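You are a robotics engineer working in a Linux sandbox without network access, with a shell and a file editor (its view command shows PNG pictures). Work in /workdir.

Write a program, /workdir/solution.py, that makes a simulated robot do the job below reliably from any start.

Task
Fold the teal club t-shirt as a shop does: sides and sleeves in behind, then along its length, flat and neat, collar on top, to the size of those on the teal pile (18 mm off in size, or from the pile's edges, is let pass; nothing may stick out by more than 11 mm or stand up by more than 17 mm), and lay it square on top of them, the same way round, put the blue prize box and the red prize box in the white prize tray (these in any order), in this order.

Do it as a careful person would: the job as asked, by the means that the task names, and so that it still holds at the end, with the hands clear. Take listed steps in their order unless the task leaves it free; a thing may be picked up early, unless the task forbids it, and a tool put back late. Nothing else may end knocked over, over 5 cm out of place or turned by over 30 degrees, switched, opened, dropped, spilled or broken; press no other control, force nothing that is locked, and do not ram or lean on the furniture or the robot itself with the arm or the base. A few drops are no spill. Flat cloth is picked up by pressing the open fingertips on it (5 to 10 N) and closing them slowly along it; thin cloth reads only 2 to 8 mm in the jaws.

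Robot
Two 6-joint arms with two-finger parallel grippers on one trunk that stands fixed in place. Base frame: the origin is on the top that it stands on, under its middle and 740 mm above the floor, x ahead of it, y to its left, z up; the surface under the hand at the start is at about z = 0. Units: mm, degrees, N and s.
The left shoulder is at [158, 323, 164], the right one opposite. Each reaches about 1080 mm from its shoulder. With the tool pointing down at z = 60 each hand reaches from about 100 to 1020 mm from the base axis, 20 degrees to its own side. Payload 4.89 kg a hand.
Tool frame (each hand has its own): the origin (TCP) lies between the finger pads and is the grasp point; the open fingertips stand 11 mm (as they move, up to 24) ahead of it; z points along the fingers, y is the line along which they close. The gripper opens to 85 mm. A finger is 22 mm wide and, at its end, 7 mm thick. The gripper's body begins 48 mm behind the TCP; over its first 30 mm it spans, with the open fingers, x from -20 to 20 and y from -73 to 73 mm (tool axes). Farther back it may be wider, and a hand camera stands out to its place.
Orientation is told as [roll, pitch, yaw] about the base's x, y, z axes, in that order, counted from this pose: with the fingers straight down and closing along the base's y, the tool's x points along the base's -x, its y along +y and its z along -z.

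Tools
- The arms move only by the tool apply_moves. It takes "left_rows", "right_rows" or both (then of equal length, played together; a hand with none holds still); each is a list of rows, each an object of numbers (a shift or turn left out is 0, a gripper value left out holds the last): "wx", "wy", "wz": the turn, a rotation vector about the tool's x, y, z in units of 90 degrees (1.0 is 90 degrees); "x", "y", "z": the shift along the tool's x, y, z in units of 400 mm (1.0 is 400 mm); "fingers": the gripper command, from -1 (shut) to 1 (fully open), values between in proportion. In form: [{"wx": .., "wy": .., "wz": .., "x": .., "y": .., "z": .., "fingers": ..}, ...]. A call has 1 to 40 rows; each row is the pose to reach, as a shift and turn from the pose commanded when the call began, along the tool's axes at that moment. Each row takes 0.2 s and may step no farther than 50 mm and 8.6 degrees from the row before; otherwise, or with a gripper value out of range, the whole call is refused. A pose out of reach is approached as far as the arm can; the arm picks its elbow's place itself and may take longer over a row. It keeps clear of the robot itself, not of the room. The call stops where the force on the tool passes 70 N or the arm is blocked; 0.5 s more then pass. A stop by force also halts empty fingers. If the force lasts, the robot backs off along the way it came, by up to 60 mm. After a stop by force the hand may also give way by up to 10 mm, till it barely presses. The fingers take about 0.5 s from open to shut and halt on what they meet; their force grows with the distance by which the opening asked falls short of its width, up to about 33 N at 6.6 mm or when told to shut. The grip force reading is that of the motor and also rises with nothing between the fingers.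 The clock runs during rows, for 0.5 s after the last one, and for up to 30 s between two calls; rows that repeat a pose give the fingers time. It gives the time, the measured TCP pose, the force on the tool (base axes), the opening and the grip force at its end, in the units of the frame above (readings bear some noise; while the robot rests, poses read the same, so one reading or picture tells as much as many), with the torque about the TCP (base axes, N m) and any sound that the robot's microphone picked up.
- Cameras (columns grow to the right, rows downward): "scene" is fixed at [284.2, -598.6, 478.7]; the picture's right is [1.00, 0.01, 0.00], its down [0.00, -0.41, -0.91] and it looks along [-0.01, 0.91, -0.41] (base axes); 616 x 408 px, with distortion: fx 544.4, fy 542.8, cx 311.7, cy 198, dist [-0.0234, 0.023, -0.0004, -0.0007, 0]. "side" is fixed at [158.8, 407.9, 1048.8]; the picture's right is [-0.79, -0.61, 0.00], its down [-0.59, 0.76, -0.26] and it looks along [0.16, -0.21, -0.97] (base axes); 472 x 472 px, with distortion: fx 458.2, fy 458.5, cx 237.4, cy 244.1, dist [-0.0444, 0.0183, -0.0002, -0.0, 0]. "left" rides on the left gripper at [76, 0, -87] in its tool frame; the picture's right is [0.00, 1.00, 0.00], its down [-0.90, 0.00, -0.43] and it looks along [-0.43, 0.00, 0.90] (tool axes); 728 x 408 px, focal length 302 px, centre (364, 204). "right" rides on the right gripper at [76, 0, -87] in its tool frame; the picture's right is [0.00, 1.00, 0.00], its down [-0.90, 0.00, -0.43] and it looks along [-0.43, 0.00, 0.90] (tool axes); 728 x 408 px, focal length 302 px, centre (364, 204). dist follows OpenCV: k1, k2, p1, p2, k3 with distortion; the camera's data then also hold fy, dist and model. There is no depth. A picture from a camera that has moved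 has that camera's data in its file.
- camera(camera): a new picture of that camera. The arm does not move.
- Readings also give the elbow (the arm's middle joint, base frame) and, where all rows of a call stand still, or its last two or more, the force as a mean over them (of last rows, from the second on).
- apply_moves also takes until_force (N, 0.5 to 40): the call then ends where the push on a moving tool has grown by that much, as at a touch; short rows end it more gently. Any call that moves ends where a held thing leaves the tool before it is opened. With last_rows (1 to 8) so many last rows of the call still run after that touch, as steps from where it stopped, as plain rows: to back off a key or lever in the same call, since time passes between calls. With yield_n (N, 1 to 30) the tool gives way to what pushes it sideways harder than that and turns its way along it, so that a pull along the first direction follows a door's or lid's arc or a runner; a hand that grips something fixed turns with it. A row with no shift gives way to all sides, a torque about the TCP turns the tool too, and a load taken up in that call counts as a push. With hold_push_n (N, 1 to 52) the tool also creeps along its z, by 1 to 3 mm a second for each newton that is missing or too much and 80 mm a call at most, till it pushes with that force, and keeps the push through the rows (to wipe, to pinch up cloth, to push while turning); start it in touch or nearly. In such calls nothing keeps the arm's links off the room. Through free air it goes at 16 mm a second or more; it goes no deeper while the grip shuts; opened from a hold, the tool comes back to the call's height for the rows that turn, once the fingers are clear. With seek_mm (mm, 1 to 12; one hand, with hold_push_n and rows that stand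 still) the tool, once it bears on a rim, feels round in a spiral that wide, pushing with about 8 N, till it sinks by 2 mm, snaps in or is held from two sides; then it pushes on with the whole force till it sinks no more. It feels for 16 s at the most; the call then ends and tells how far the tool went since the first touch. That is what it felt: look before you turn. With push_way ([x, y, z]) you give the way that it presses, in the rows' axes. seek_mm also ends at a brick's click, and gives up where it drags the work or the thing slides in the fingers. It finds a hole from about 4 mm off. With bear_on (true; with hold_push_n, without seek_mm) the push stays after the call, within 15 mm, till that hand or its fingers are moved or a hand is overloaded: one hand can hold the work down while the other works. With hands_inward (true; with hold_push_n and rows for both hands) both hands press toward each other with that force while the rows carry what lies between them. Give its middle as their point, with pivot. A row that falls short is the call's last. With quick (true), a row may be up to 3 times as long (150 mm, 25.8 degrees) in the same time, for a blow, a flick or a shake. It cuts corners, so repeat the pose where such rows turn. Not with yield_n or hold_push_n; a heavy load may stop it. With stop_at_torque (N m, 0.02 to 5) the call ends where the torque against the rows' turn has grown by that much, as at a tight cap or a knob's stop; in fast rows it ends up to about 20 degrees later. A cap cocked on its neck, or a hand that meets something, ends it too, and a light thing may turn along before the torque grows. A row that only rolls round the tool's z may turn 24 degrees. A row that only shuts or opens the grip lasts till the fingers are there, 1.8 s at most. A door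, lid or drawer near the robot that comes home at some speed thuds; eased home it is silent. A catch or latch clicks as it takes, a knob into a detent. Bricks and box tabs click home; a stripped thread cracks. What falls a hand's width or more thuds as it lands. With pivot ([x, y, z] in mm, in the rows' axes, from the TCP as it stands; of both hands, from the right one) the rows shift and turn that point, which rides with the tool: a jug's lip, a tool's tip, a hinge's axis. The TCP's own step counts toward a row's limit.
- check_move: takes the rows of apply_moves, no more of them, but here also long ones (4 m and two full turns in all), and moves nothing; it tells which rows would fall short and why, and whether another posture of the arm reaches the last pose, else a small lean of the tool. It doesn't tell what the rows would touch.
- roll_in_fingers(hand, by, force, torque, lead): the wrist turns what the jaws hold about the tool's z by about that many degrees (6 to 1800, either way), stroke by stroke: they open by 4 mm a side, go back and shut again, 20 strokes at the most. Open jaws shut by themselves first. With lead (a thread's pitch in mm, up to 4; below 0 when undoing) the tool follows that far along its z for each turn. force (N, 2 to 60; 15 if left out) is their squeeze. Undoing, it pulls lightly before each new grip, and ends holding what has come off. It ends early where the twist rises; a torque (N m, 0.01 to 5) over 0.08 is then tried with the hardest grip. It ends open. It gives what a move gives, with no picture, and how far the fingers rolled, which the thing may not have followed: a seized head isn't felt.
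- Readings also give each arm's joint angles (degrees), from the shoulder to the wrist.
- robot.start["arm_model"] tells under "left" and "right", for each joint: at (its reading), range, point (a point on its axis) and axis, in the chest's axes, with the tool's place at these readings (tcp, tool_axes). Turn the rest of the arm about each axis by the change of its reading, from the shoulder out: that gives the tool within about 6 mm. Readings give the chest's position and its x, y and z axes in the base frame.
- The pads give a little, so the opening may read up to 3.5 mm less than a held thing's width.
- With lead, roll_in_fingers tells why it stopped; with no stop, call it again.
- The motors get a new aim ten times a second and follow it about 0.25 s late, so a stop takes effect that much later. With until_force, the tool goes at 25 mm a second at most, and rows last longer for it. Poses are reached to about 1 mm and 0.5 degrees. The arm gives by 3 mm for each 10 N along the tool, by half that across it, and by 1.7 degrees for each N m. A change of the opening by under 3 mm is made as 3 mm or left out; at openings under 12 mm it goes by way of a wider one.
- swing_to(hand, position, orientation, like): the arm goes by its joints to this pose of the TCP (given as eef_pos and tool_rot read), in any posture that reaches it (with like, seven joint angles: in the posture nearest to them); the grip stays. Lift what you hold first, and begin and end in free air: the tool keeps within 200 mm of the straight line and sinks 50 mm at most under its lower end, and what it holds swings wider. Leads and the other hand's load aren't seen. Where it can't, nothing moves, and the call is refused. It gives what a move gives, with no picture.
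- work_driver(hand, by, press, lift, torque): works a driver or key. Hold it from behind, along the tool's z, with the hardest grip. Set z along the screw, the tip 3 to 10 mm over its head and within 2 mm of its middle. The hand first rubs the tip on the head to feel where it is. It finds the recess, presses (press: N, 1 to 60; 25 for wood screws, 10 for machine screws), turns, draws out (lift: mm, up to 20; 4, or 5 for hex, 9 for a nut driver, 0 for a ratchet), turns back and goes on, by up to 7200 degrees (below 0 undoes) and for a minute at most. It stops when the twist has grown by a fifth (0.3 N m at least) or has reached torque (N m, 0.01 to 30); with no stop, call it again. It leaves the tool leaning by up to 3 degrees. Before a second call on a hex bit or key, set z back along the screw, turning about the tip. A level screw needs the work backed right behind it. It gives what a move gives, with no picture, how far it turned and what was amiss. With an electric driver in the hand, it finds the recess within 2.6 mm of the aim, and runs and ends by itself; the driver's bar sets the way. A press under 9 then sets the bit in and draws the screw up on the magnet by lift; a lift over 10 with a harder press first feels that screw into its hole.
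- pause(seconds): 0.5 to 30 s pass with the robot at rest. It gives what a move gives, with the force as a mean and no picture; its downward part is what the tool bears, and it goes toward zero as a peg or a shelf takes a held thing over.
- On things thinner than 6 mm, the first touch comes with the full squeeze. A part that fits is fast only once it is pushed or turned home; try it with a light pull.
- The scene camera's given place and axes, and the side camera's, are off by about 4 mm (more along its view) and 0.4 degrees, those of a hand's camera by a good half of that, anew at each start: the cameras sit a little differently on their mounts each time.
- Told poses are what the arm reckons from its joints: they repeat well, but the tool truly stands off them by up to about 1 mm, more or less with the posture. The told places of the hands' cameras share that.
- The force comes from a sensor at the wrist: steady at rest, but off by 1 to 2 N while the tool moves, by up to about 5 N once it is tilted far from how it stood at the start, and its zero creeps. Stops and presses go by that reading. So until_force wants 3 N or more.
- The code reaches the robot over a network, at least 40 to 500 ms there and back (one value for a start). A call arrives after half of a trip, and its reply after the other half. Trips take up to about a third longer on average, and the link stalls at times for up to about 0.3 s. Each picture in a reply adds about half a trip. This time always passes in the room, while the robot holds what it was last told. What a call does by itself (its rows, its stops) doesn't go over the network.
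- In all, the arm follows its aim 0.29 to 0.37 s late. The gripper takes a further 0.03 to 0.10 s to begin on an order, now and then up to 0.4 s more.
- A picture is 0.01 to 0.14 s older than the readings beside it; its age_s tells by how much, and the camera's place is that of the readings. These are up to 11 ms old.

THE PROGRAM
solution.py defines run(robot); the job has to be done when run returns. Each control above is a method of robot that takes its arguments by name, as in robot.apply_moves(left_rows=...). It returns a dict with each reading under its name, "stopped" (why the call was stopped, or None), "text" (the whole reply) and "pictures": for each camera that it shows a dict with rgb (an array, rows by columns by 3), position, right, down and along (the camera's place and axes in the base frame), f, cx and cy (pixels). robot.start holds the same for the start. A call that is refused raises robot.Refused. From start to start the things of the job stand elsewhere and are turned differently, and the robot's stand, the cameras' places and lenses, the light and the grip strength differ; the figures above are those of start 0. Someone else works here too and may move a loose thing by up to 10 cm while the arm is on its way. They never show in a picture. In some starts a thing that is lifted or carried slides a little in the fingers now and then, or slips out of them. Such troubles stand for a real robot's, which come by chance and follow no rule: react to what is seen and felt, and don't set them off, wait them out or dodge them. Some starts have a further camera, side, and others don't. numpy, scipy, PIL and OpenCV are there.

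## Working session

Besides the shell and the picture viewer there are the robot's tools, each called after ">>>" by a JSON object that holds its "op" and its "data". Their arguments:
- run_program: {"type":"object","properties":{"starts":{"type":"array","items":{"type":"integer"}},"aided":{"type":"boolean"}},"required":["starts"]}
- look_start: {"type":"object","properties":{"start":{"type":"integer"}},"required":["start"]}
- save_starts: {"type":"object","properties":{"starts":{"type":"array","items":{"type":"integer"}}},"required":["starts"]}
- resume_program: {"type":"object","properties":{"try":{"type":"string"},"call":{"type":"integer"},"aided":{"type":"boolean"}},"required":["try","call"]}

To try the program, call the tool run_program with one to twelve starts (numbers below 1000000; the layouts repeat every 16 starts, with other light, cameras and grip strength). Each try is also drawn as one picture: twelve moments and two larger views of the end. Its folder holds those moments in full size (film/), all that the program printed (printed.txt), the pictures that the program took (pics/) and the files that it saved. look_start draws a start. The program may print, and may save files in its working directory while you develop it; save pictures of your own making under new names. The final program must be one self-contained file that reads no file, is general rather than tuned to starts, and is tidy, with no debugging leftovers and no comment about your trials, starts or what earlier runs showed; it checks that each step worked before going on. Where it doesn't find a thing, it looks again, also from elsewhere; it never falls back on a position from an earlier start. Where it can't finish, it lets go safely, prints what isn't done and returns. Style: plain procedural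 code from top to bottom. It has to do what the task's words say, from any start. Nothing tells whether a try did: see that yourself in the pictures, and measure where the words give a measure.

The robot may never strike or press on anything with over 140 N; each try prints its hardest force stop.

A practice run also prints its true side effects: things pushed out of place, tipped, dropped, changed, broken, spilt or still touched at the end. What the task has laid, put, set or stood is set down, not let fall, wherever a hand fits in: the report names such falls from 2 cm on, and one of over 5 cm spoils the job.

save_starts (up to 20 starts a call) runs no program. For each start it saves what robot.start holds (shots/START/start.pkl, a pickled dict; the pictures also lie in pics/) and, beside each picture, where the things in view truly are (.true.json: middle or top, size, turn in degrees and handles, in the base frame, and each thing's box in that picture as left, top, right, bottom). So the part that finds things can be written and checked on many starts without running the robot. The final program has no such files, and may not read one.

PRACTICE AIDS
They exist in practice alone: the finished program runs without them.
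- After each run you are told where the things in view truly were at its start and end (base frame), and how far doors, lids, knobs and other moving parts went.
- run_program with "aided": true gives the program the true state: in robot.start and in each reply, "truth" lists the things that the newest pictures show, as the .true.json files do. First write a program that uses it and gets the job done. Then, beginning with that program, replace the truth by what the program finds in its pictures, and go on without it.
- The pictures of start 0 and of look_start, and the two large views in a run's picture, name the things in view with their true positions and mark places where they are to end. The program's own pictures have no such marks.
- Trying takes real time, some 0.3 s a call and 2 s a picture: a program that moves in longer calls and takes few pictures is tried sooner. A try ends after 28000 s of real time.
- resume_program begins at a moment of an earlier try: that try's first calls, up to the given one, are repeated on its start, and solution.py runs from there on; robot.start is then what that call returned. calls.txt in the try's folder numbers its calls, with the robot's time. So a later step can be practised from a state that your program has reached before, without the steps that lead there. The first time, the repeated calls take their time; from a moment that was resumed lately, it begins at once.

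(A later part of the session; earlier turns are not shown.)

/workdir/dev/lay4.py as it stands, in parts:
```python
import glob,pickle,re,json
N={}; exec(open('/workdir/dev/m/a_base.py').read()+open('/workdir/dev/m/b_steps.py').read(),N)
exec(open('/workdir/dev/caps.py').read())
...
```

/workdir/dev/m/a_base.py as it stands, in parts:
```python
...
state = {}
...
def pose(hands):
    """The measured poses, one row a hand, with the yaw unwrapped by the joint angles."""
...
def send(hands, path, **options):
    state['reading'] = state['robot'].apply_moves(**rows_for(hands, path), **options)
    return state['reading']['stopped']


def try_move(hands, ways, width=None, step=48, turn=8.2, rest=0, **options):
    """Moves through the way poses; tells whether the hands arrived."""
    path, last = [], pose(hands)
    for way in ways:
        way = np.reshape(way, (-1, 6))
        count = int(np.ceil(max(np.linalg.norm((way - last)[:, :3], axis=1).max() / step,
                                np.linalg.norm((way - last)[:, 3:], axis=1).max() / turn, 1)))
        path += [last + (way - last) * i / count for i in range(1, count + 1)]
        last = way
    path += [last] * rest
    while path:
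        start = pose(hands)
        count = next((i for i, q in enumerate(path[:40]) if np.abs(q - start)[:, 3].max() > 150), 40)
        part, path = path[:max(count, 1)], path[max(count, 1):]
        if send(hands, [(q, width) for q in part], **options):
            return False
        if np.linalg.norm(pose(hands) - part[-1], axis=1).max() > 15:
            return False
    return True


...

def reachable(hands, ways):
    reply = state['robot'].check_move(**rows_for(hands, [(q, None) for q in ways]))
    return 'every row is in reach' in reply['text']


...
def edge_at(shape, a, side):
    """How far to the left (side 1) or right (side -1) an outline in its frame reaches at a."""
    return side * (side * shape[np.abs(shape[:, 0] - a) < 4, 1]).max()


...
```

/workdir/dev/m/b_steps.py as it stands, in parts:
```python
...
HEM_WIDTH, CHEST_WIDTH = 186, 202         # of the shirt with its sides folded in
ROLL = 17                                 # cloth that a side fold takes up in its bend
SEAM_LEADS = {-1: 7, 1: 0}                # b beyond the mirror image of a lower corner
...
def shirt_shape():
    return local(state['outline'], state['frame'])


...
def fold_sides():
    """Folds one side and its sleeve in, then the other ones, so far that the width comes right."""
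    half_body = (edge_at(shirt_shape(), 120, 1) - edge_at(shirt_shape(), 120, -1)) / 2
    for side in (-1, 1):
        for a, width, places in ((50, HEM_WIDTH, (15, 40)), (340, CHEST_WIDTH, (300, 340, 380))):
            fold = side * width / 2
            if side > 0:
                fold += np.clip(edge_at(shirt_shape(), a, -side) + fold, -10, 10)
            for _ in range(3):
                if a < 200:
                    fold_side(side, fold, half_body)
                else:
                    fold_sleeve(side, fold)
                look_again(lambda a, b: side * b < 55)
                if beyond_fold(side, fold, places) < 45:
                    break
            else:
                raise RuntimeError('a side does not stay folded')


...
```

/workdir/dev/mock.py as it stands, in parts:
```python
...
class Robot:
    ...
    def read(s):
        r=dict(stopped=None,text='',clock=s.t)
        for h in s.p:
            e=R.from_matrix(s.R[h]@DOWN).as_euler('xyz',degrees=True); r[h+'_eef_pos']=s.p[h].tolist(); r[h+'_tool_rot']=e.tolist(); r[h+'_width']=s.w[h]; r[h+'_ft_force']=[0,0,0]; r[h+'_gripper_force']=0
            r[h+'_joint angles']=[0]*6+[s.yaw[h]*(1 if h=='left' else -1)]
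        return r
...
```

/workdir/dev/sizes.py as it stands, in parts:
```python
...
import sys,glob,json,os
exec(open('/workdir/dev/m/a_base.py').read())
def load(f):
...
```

```bash
cd /workdir; cp solution.py dev/solution_040.py; python3 - <<'EOF'
p='dev/m/a_base.py'; s=open(p).read()
old=s[s.index('def try_move('):s.index('def reachable(')]
new='''def spaced(start, ways, step, turn):
    """The way poses, with so many others between them that no step is too long."""
    path = []
    for way in ways:
        gap = np.reshape(way, (-1, 6)) - start
        count = int(np.ceil(max(np.linalg.norm(gap[:, :3], axis=1).max() / step,
                                np.linalg.norm(gap[:, 3:], axis=1).max() / turn, 1)))
        path += [start + gap * i / count for i in range(1, count + 1)]
        start = path[-1]
    return path


def try_move(hands, ways, width=None, step=48, turn=8.2, rest=0, **options):
    """Moves through the way poses; tells whether the hands arrived."""
    path = spaced(pose(hands), ways + ways[-1:] * rest, step, turn)
    while path:
        start = pose(hands)
        path[:1] = spaced(start, path[:1], step, turn)
        count = next((i for i, q in enumerate(path[:40]) if np.abs(q - start)[:, 3].max() > 150), 40)
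        part, path = path[:count], path[count:]
        if send(hands, [(q, width) for q in part], **options):
            return False
        if np.linalg.norm(pose(hands) - part[-1], axis=1).max() > 15:
            return False
    return True


def move(hands, ways, width=None, **options):
    """A move that has to arrive. It goes on where it was stopped only by cloth coming off the fingers."""
    for _ in range(3):
        if try_move(hands, ways, width, **options):
            return
        reason = state['reading']['stopped'] or 'out of reach'
        if 'left the tool' not in reason:
            break
        ways = ways[np.argmin([np.linalg.norm(way - pose(hands)) for way in ways]):]
    raise RuntimeError('a move ended early: ' + reason)


'''
s=s.replace(old,new); open(p,'w').write(s)
p='dev/m/b_steps.py'; s=open(p).read()
s=s.replace('''ROLL = 17   ''','''FLARE = 5                                 # by which a folded shoulder stands out beyond the line of the fold
ROLL = 17   ''')
old='''        for a, width, places in ((50, HEM_WIDTH, (15, 40)), (340, CHEST_WIDTH, (300, 340, 380))):
            fold = side * width / 2
            if side > 0:
                fold += np.clip(edge_at(shirt_shape(), a, -side) + fold, -10, 10)
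'''
new='''        for a, width, flare, places in ((50, HEM_WIDTH, 0, (15, 40)), (420, CHEST_WIDTH, FLARE, (300, 340, 380))):
            fold = side * width / 2
            if side > 0:
                fold += np.clip(edge_at(shirt_shape(), a, -side) + fold + flare, -10, 10)
'''
assert old in s; s=s.replace(old,new); open(p,'w').write(s)
EOF
cat dev/m/a_base.py dev/m/b_steps.py > solution.py; awk 'length>120' solution.py; grep -n "move(" dev/m/b_steps.py dev/m/a_base.py | grep -v "\[" ; python3 dev/mock.py 0 70 2>&1 | tail -8; rm -rf __pycache__; diff dev/solution_040.py solution.py | head -90
```

```text
dev/m/b_steps.py:327:            if try_move(BOTH, lifts, step=35) and opening(BOTH).min() > 1.5:
dev/m/b_steps.py:523:        to_do.remove('fold the shirt')
dev/m/b_steps.py:532:            to_do.remove('lay it square on the pile')
dev/m/b_steps.py:535:        to_do.remove('put the boxes in the tray')
dev/m/a_base.py:133:def try_move(hands, ways, width=None, step=48, turn=8.2, rest=0, **options):
dev/m/a_base.py:148:def move(hands, ways, width=None, **options):
dev/m/a_base.py:151:        if try_move(hands, ways, width, **options):
Stopped: the boxes could not be put in the tray
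Not done: put the boxes in the tray
120a121,132
> def spaced(start, ways, step, turn):
>     """The way poses, with so many others between them that no step is too long."""
>     path = []
>     for way in ways:
>         gap = np.reshape(way, (-1, 6)) - start
>         count = int(np.ceil(max(np.linalg.norm(gap[:, :3], axis=1).max() / step,
>                                 np.linalg.norm(gap[:, 3:], axis=1).max() / turn, 1)))
>         path += [start + gap * i / count for i in range(1, count + 1)]
>         start = path[-1]
>     return path
> 
> 
123,130c135
<     path, last = [], pose(hands)
<     for way in ways:
<         way = np.reshape(way, (-1, 6))
<         count = int(np.ceil(max(np.linalg.norm((way - last)[:, :3], axis=1).max() / step,
<                                 np.linalg.norm((way - last)[:, 3:], axis=1).max() / turn, 1)))
<         path += [last + (way - last) * i / count for i in range(1, count + 1)]
<         last = way
<     path += [last] * rest
---
>     path = spaced(pose(hands), ways + ways[-1:] * rest, step, turn)
132a138
>         path[:1] = spaced(start, path[:1], step, turn)
134c140
<         part, path = path[:max(count, 1)], path[max(count, 1):]
---
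>         part, path = path[:count], path[count:]
143,144c149,157
<     if not try_move(hands, ways, width, **options):
<         raise RuntimeError('a move ended early: %s' % (state['reading']['stopped'] or 'out of reach'))
---
>     """A move that has to arrive. It goes on where it was stopped only by cloth coming off the fingers."""
>     for _ in range(3):
>         if try_move(hands, ways, width, **options):
>             return
>         reason = state['reading']['stopped'] or 'out of reach'
>         if 'left the tool' not in reason:
>             break
>         ways = ways[np.argmin([np.linalg.norm(way - pose(hands)) for way in ways]):]
>     raise RuntimeError('a move ended early: ' + reason)
389a403
> FLARE = 5                                 # by which a folded shoulder stands out beyond the line of the fold
535c549
<         for a, width, places in ((50, HEM_WIDTH, (15, 40)), (340, CHEST_WIDTH, (300, 340, 380))):
---
>         for a, width, flare, places in ((50, HEM_WIDTH, 0, (15, 40)), (420, CHEST_WIDTH, FLARE, (300, 340, 380))):
538c552
<                 fold += np.clip(edge_at(shirt_shape(), a, -side) + fold, -10, 10)
---
>                 fold += np.clip(edge_at(shirt_shape(), a, -side) + fold + flare, -10, 10)
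```

>>> {"op": "run_program", "data": {"starts": [250,255,256,257,258,261,262,264,265,267,268,269]}}

```text
start 250: the program ran to its end; ended at 373 s after 150 calls; force stops 0; side effects: none; picture: runs/041_start250/film.png
truly, at the start (base frame, mm): teal club t-shirt middle [459.0, 654.0, 2.0], its own corners (two of the hem, then the upper outer ends) [[196.0, 476.0, 2.0], [203.0, 841.0, 3.0], [591.0, 926.0, 3.0], [581.0, 377.0, 3.0]], the middle of its top edge [683.0, 650.0, 2.0], 100% lying open; blue prize box middle [354.0, 38.0, 20.0], turned 52.0 degrees; prize tray top [305.0, 227.0, 4.0], turned -90.0 degrees; red prize box middle [420.0, -14.0, 20.0], turned 52.0 degrees
truly, at the end (base frame, mm): teal club t-shirt middle [77.0, 211.0, 54.0], its own corners (two of the hem, then the upper outer ends) [[192.0, 284.0, 49.0], [195.0, 155.0, 51.0], [125.0, 261.0, 57.0], [121.0, 178.0, 64.0]], the middle of its top edge [197.0, 226.0, 43.0], 28% lying open; blue prize box middle [305.0, 268.0, 16.0], turned 179.0 degrees; prize tray top [305.0, 227.0, 4.0], turned -90.0 degrees; red prize box middle [307.0, 188.0, 16.0], turned -179.0 degrees; white prize tray middle [305.0, 227.0, 18.0], turned -90.0 degrees; prize board middle [387.0, 12.0, 4.0], turned 52.0 degrees; folded club t-shirt middle [82.0, 217.0, 31.0], turned -85.0 degrees; folded club t-shirt middle [94.0, 226.0, 10.0], turned -87.0 degrees
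Done.

start 255: the program ran to its end; ended at 356 s after 160 calls; force stops 0; side effects: none; picture: runs/041_start255/film.png
truly, at the start (base frame, mm): teal club t-shirt middle [449.0, 625.0, 2.0], its own corners (two of the hem, then the upper outer ends) [[189.0, 443.0, 2.0], [189.0, 807.0, 3.0], [576.0, 900.0, 3.0], [576.0, 351.0, 3.0]], the middle of its top edge [673.0, 625.0, 2.0], 100% lying open; blue prize box middle [401.0, -2.0, 20.0], turned -132.0 degrees; prize tray top [315.0, 226.0, 4.0], turned -87.0 degrees; red prize box middle [338.0, 53.0, 20.0], turned -132.0 degrees; prize board middle [369.0, 26.0, 4.0], turned -132.0 degrees; white prize tray middle [315.0, 226.0, 18.0], turned -87.0 degrees
truly, at the end (base frame, mm): teal club t-shirt middle [68.0, 197.0, 54.0], its own corners (two of the hem, then the upper outer ends) [[176.0, 253.0, 43.0], [169.0, 127.0, 45.0], [109.0, 245.0, 56.0], [116.0, 152.0, 65.0]], the middle of its top edge [195.0, 185.0, 43.0], 28% lying open; blue prize box middle [310.0, 267.0, 16.0], turned 7.0 degrees; prize tray top [315.0, 226.0, 4.0], turned -87.0 degrees; red prize box middle [316.0, 186.0, 16.0], turned 4.0 degrees; prize board middle [369.0, 26.0, 4.0], turned -132.0 degrees; white prize tray middle [315.0, 226.0, 18.0], turned -87.0 degrees; folded club t-shirt middle [79.0, 199.0, 31.0], turned -90.0 degrees; folded club t-shirt middle [88.0, 202.0, 10.0], turned -93.0 degrees
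Done.

start 256: the program ran to its end; ended at 343 s after 164 calls; force stops 0; side effects: none; picture: runs/041_start256/film.png
truly, at the start (base frame, mm): teal club t-shirt middle [449.0, 625.0, 2.0], its own corners (two of the hem, then the upper outer ends) [[189.0, 443.0, 2.0], [189.0, 807.0, 3.0], [576.0, 900.0, 3.0], [576.0, 350.0, 3.0]], the middle of its top edge [673.0, 625.0, 2.0], 100% lying open; blue prize box middle [432.0, 4.0, 20.0], turned -105.0 degrees; prize tray top [310.0, 220.0, 4.0], turned -90.0 degrees; red prize box middle [351.0, 26.0, 20.0], turned -105.0 degrees; prize board middle [391.0, 15.0, 4.0], turned -105.0 degrees; white prize tray middle [310.0, 220.0, 18.0], turned -90.0 degrees
truly, at the end (base frame, mm): teal club t-shirt middle [78.0, 201.0, 53.0], its own corners (two of the hem, then the upper outer ends) [[209.0, 260.0, 45.0], [187.0, 148.0, 52.0], [109.0, 246.0, 56.0], [121.0, 159.0, 59.0]], the middle of its top edge [200.0, 185.0, 45.0], 28% lying open; blue prize box middle [310.0, 262.0, 16.0], turned 0.0 degrees; prize tray top [310.0, 220.0, 4.0], turned -90.0 degrees; red prize box middle [309.0, 183.0, 16.0], turned -90.0 degrees; white prize tray middle [310.0, 220.0, 18.0], turned -90.0 degrees; folded club t-shirt middle [84.0, 201.0, 31.0], turned -93.0 degrees; prize board middle [391.0, 15.0, 4.0], turned -105.0 degrees; folded club t-shirt middle [93.0, 201.0, 10.0], turned -96.0 degrees
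Done.

start 257: the program ran to its end; ended at 329 s after 154 calls; force stops 0; side effects: none; picture: runs/041_start257/film.png
truly, at the start (base frame, mm): teal club t-shirt middle [430.0, 640.0, 2.0], its own corners (two of the hem, then the upper outer ends) [[167.0, 462.0, 2.0], [173.0, 826.0, 3.0], [561.0, 912.0, 3.0], [553.0, 363.0, 3.0]], the middle of its top edge [654.0, 636.0, 2.0], 100% lying open; blue prize box middle [359.0, 18.0, 20.0], turned 87.0 degrees; prize tray top [315.0, 223.0, 4.0], turned -94.0 degrees; red prize box middle [443.0, 13.0, 20.0], turned 87.0 degrees; prize board middle [401.0, 16.0, 4.0], turned 87.0 degrees; white prize tray middle [315.0, 223.0, 18.0], turned -94.0 degrees
truly, at the end (base frame, mm): teal club t-shirt middle [75.0, 187.0, 53.0], its own corners (two of the hem, then the upper outer ends) [[201.0, 220.0, 47.0], [188.0, 134.0, 55.0], [103.0, 231.0, 51.0], [105.0, 143.0, 63.0]], the middle of its top edge [199.0, 186.0, 45.0], 27% lying open; blue prize box middle [317.0, 264.0, 16.0], turned 177.0 degrees; prize tray top [315.0, 223.0, 4.0], turned -94.0 degrees; red prize box middle [314.0, 187.0, 16.0], turned 87.0 degrees; white prize tray middle [315.0, 223.0, 18.0], turned -94.0 degrees; folded club t-shirt middle [87.0, 190.0, 31.0], turned -87.0 degrees; prize board middle [401.0, 16.0, 4.0], turned 87.0 degrees; folded club t-shirt middle [97.0, 196.0, 10.0], turned -90.0 degrees
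Done.

start 258: the program ran to its end; ended at 342 s after 158 calls; force stops 0; side effects: none; picture: runs/041_start258/film.png
truly, at the start (base frame, mm): teal club t-shirt middle [473.0, 638.0, 2.0], its own corners (two of the hem, then the upper outer ends) [[214.0, 454.0, 2.0], [212.0, 819.0, 3.0], [598.0, 913.0, 3.0], [601.0, 364.0, 3.0]], the middle of its top edge [697.0, 639.0, 2.0], 100% lying open; blue prize box middle [357.0, 60.0, 20.0], turned -90.0 degrees; prize tray top [315.0, 233.0, 4.0], turned -92.0 degrees; red prize box middle [273.0, 60.0, 20.0], turned -90.0 degrees; prize board middle [315.0, 60.0, 4.0], turned -90.0 degrees; white prize tray middle [315.0, 233.0, 18.0], turned -92.0 degrees
truly, at the end (base frame, mm): teal club t-shirt middle [74.0, 191.0, 54.0], its own corners (two of the hem, then the upper outer ends) [[188.0, 252.0, 46.0], [161.0, 136.0, 44.0], [122.0, 231.0, 52.0], [117.0, 136.0, 69.0]], the middle of its top edge [197.0, 173.0, 42.0], 28% lying open; blue prize box middle [316.0, 273.0, 16.0], turned -1.0 degrees; prize tray top [315.0, 233.0, 4.0], turned -92.0 degrees; red prize box middle [315.0, 196.0, 16.0], turned -91.0 degrees; prize board middle [315.0, 60.0, 4.0], turned -90.0 degrees; white prize tray middle [315.0, 233.0, 18.0], turned -92.0 degrees; folded club t-shirt middle [79.0, 193.0, 31.0], turned -92.0 degrees; folded club t-shirt middle [89.0, 195.0, 10.0], turned -94.0 degrees
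Done.

start 261: the program ran to its end; ended at 383 s after 182 calls; force stops 0; side effects: none; picture: runs/041_start261/film.png
truly, at the start (base frame, mm): teal club t-shirt middle [412.0, 650.0, 2.0], its own corners (two of the hem, then the upper outer ends) [[144.0, 479.0, 2.0], [161.0, 843.0, 3.0], [551.0, 918.0, 3.0], [526.0, 370.0, 3.0]], the middle of its top edge [636.0, 639.0, 2.0], 100% lying open; blue prize box middle [369.0, 58.0, 20.0], turned 28.0 degrees; prize tray top [309.0, 217.0, 4.0], turned -89.0 degrees; red prize box middle [409.0, -16.0, 20.0], turned 28.0 degrees; prize board middle [389.0, 21.0, 4.0], turned 28.0 degrees; white prize tray middle [309.0, 217.0, 18.0], turned -89.0 degrees; folded club t-shirt middle [86.0, 196.0, 31.0], turned -90.0 degrees; folded club t-shirt middle [95.0, 200.0, 10.0], turned -92.0 degrees
truly, at the end (base frame, mm): teal club t-shirt middle [85.0, 191.0, 53.0], its own corners (two of the hem, then the upper outer ends) [[184.0, 291.0, 43.0], [194.0, 132.0, 49.0], [145.0, 232.0, 47.0], [132.0, 149.0, 58.0]], the middle of its top edge [209.0, 195.0, 39.0], 27% lying open; blue prize box middle [309.0, 261.0, 16.0], turned 2.0 degrees; prize tray top [309.0, 217.0, 4.0], turned -89.0 degrees; red prize box middle [312.0, 181.0, 16.0], turned 2.0 degrees; white prize tray middle [309.0, 217.0, 18.0], turned -89.0 degrees; folded club t-shirt middle [86.0, 196.0, 31.0], turned -90.0 degrees; prize board middle [389.0, 21.0, 4.0], turned 28.0 degrees; folded club t-shirt middle [95.0, 200.0, 10.0], turned -92.0 degrees
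Done.

start 262: the program ran to its end; ended at 416 s after 197 calls; force stops 0; side effects: none; picture: runs/041_start262/film.png
truly, at the start (base frame, mm): teal club t-shirt middle [460.0, 657.0, 2.0], its own corners (two of the hem, then the upper outer ends) [[204.0, 470.0, 2.0], [197.0, 834.0, 3.0], [582.0, 934.0, 3.0], [592.0, 385.0, 3.0]], the middle of its top edge [684.0, 661.0, 2.0], 100% lying open; blue prize box middle [418.0, 44.0, 20.0], turned -91.0 degrees; prize tray top [310.0, 220.0, 4.0], turned -90.0 degrees; red prize box middle [334.0, 45.0, 20.0], turned -91.0 degrees; prize board middle [376.0, 44.0, 4.0], turned -91.0 degrees; white prize tray middle [310.0, 220.0, 18.0], turned -90.0 degrees
truly, at the end (base frame, mm): teal club t-shirt middle [77.0, 202.0, 53.0], its own corners (two of the hem, then the upper outer ends) [[199.0, 274.0, 48.0], [196.0, 162.0, 50.0], [114.0, 226.0, 48.0], [111.0, 164.0, 57.0]], the middle of its top edge [195.0, 200.0, 46.0], 28% lying open; blue prize box middle [310.0, 262.0, 16.0], turned 0.0 degrees; prize tray top [310.0, 220.0, 4.0], turned -90.0 degrees; red prize box middle [310.0, 183.0, 16.0], turned -91.0 degrees; white prize tray middle [310.0, 220.0, 18.0], turned -90.0 degrees; prize board middle [376.0, 45.0, 4.0], turned -91.0 degrees; folded club t-shirt middle [85.0, 202.0, 31.0], turned -90.0 degrees; folded club t-shirt middle [94.0, 205.0, 10.0], turned -93.0 degrees
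Done.

start 264: the program ran to its end; ended at 401 s after 171 calls; force stops 0; side effects: none; picture: runs/041_start264/film.png
truly, at the start (base frame, mm): teal club t-shirt middle [439.0, 643.0, 2.0], its own corners (two of the hem, then the upper outer ends) [[175.0, 466.0, 2.0], [184.0, 831.0, 3.0], [572.0, 914.0, 3.0], [560.0, 366.0, 3.0]], the middle of its top edge [663.0, 638.0, 2.0], 100% lying open; blue prize box middle [357.0, 60.0, 20.0], turned -90.0 degrees; prize tray top [310.0, 220.0, 4.0], turned -90.0 degrees; red prize box middle [273.0, 60.0, 20.0], turned -90.0 degrees; prize board middle [315.0, 60.0, 4.0], turned -90.0 degrees; white prize tray middle [310.0, 220.0, 18.0], turned -90.0 degrees; folded club t-shirt middle [82.0, 216.0, 31.0], turned -89.0 degrees; folded club t-shirt middle [91.0, 220.0, 10.0], turned -92.0 degrees
truly, at the end (base frame, mm): teal club t-shirt middle [72.0, 211.0, 53.0], its own corners (two of the hem, then the upper outer ends) [[188.0, 256.0, 50.0], [190.0, 155.0, 48.0], [110.0, 265.0, 55.0], [112.0, 164.0, 62.0]], the middle of its top edge [194.0, 212.0, 43.0], 27% lying open; blue prize box middle [310.0, 262.0, 16.0], turned 2.0 degrees; prize tray top [310.0, 220.0, 4.0], turned -90.0 degrees; red prize box middle [311.0, 181.0, 16.0], turned -89.0 degrees; prize board middle [315.0, 60.0, 4.0], turned -90.0 degrees; white prize tray middle [310.0, 220.0, 18.0], turned -90.0 degrees; folded club t-shirt middle [82.0, 216.0, 31.0], turned -89.0 degrees; folded club t-shirt middle [91.0, 220.0, 10.0], turned -92.0 degrees
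Done.

start 265: the program ran to its end; ended at 368 s after 155 calls; force stops 0; side effects: none; picture: runs/041_start265/film.png
truly, at the start (base frame, mm): teal club t-shirt middle [449.0, 625.0, 2.0], its own corners (two of the hem, then the upper outer ends) [[189.0, 443.0, 2.0], [189.0, 807.0, 3.0], [576.0, 900.0, 3.0], [576.0, 350.0, 3.0]], the middle of its top edge [673.0, 625.0, 2.0], 100% lying open; blue prize box middle [357.0, 60.0, 20.0], turned -90.0 degrees; prize tray top [316.0, 228.0, 4.0], turned -93.0 degrees; red prize box middle [273.0, 60.0, 20.0], turned -90.0 degrees; prize board middle [315.0, 60.0, 4.0], turned -90.0 degrees; white prize tray middle [316.0, 228.0, 18.0], turned -93.0 degrees
truly, at the end (base frame, mm): teal club t-shirt middle [77.0, 208.0, 54.0], its own corners (two of the hem, then the upper outer ends) [[193.0, 240.0, 51.0], [192.0, 145.0, 52.0], [107.0, 265.0, 52.0], [123.0, 158.0, 62.0]], the middle of its top edge [199.0, 202.0, 43.0], 27% lying open; blue prize box middle [320.0, 271.0, 16.0], turned -4.0 degrees; prize tray top [316.0, 228.0, 4.0], turned -93.0 degrees; red prize box middle [315.0, 189.0, 16.0], turned -93.0 degrees; prize board middle [315.0, 60.0, 4.0], turned -90.0 degrees; white prize tray middle [316.0, 228.0, 18.0], turned -93.0 degrees; folded club t-shirt middle [81.0, 209.0, 31.0], turned -88.0 degrees; folded club t-shirt middle [90.0, 214.0, 10.0], turned -91.0 degrees
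Done.

start 267: the program ran to its end; ended at 391 s after 165 calls; force stops 0; side effects: none; picture: runs/041_start267/film.png
truly, at the start (base frame, mm): teal club t-shirt middle [447.0, 657.0, 2.0], its own corners (two of the hem, then the upper outer ends) [[180.0, 485.0, 2.0], [195.0, 850.0, 3.0], [585.0, 926.0, 3.0], [562.0, 377.0, 3.0]], the middle of its top edge [671.0, 647.0, 2.0], 100% lying open; blue prize box middle [371.0, -27.0, 20.0], turned 170.0 degrees; prize tray top [310.0, 220.0, 4.0], turned -90.0 degrees; red prize box middle [386.0, 56.0, 20.0], turned 170.0 degrees; prize board middle [378.0, 15.0, 4.0], turned 170.0 degrees; white prize tray middle [310.0, 220.0, 18.0], turned -90.0 degrees
truly, at the end (base frame, mm): teal club t-shirt middle [74.0, 198.0, 53.0], its own corners (two of the hem, then the upper outer ends) [[183.0, 245.0, 46.0], [188.0, 145.0, 50.0], [106.0, 254.0, 52.0], [118.0, 159.0, 55.0]], the middle of its top edge [198.0, 202.0, 43.0], 27% lying open; blue prize box middle [311.0, 264.0, 16.0], turned -179.0 degrees; prize tray top [310.0, 220.0, 4.0], turned -90.0 degrees; red prize box middle [312.0, 184.0, 16.0], turned -179.0 degrees; white prize tray middle [310.0, 220.0, 18.0], turned -90.0 degrees; folded club t-shirt middle [85.0, 198.0, 31.0], turned -86.0 degrees; prize board middle [378.0, 15.0, 4.0], turned 170.0 degrees; folded club t-shirt middle [96.0, 206.0, 10.0], turned -88.0 degrees
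Done.

start 268: the program ran to its end; ended at 418 s after 171 calls; force stops 0; side effects: none; picture: runs/041_start268/film.png
truly, at the start (base frame, mm): teal club t-shirt middle [430.0, 664.0, 2.0], its own corners (two of the hem, then the upper outer ends) [[169.0, 483.0, 2.0], [172.0, 848.0, 3.0], [559.0, 937.0, 3.0], [555.0, 389.0, 3.0]], the middle of its top edge [654.0, 662.0, 2.0], 100% lying open; blue prize box middle [348.0, 63.0, 20.0], turned -17.0 degrees; prize tray top [310.0, 224.0, 4.0], turned -87.0 degrees; red prize box middle [323.0, -17.0, 20.0], turned -17.0 degrees; prize board middle [336.0, 23.0, 4.0], turned -17.0 degrees; white prize tray middle [310.0, 224.0, 18.0], turned -87.0 degrees
truly, at the end (base frame, mm): teal club t-shirt middle [75.0, 214.0, 54.0], its own corners (two of the hem, then the upper outer ends) [[187.0, 277.0, 50.0], [178.0, 171.0, 47.0], [117.0, 265.0, 50.0], [120.0, 170.0, 58.0]], the middle of its top edge [202.0, 212.0, 40.0], 27% lying open; blue prize box middle [310.0, 266.0, 16.0], turned 3.0 degrees; prize tray top [310.0, 224.0, 4.0], turned -87.0 degrees; red prize box middle [314.0, 187.0, 16.0], turned 3.0 degrees; prize board middle [336.0, 23.0, 4.0], turned -17.0 degrees; white prize tray middle [310.0, 224.0, 18.0], turned -87.0 degrees; folded club t-shirt middle [82.0, 218.0, 31.0], turned -88.0 degrees; folded club t-shirt middle [91.0, 224.0, 10.0], turned -90.0 degrees
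Done.

start 269: the program ran to its end; ended at 415 s after 172 calls; force stops 0; side effects: none; picture: runs/041_start269/film.png
truly, at the start (base frame, mm): teal club t-shirt middle [449.0, 625.0, 2.0], its own corners (two of the hem, then the upper outer ends) [[189.0, 443.0, 2.0], [189.0, 807.0, 3.0], [576.0, 900.0, 3.0], [576.0, 350.0, 3.0]], the middle of its top edge [673.0, 625.0, 2.0], 100% lying open; blue prize box middle [406.0, 3.0, 20.0], turned -120.0 degrees; prize tray top [310.0, 220.0, 4.0], turned -90.0 degrees; red prize box middle [333.0, 45.0, 20.0], turned -120.0 degrees; prize board middle [370.0, 24.0, 4.0], turned -120.0 degrees; white prize tray middle [310.0, 220.0, 18.0], turned -90.0 degrees
truly, at the end (base frame, mm): teal club t-shirt middle [74.0, 208.0, 54.0], its own corners (two of the hem, then the upper outer ends) [[190.0, 252.0, 51.0], [177.0, 148.0, 43.0], [117.0, 262.0, 53.0], [117.0, 152.0, 67.0]], the middle of its top edge [199.0, 193.0, 43.0], 27% lying open; blue prize box middle [313.0, 263.0, 16.0], turned 0.0 degrees; prize tray top [310.0, 220.0, 4.0], turned -90.0 degrees; red prize box middle [315.0, 185.0, 16.0], turned -89.0 degrees; white prize tray middle [310.0, 220.0, 18.0], turned -90.0 degrees; prize board middle [370.0, 24.0, 4.0], turned -120.0 degrees; folded club t-shirt middle [86.0, 206.0, 31.0], turned -92.0 degrees; folded club t-shirt middle [95.0, 208.0, 10.0], turned -94.0 degrees
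Done.
```

```bash
cd /workdir; cmp solution.py runs/041_start269/solution.py && echo same file; python3 dev/final_view.py 041
```

```text
same file
250 10 pile a -120..121 b 106/-107 | 96/-105 99/-106 101/-111 105/-110 105/-112 107/-112 | a -125..129 b 107/-112 looks 2 Done.
255 15 pile a -119..118 b 105/-107 | 98/-105 98/-109 99/-109 103/-109 103/-110 99/-110 | a -131..120 b 103/-110 looks 2 Done.
256 0 pile a -122..119 b 106/-108 | 101/-104 98/-107 103/-110 105/-108 109/-106 111/-104 | a -125..127 b 111/-110 looks 3 Done.
257 1 pile a -122..121 b 108/-108 | 108/-105 108/-105 107/-108 106/-109 103/-110 101/-108 | a -132..130 b 108/-110 looks 2 Done.
258 2 pile a -119..120 b 105/-109 | 98/-107 96/-109 101/-108 102/-109 104/-108 103/-106 | a -124..130 b 104/-109 looks 2 Done.
261 5 pile a -120..120 b 106/-108 | 94/-103 96/-102 100/-108 104/-111 105/-114 108/-114 | a -121..128 b 108/-114 looks 2 Done.
262 6 pile a -119..119 b 105/-107 | 103/-104 104/-108 106/-110 110/-111 111/-111 112/-110 | a -123..126 b 112/-111 looks 3 Done.
264 8 pile a -121..120 b 105/-109 | 96/-108 96/-109 97/-111 100/-113 99/-113 97/-112 | a -128..124 b 100/-113 looks 2 Done.
265 9 pile a -117..119 b 103/-106 | 97/-98 96/-101 99/-104 101/-106 101/-105 100/-102 | a -119..129 b 101/-106 looks 2 Done.
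267 11 pile a -120..119 b 106/-108 | 101/-104 103/-103 106/-105 106/-105 106/-103 105/-102 | a -127..121 b 106/-105 looks 2 Done.
268 12 pile a -118..120 b 106/-106 | 95/-100 96/-103 99/-105 100/-109 101/-109 100/-108 | a -127..127 b 101/-109 looks 2 Done.
269 13 pile a -120..122 b 108/-107 | 102/-102 100/-101 104/-101 106/-103 106/-103 105/-102 | a -132..125 b 106/-103 looks 2 Done.
```

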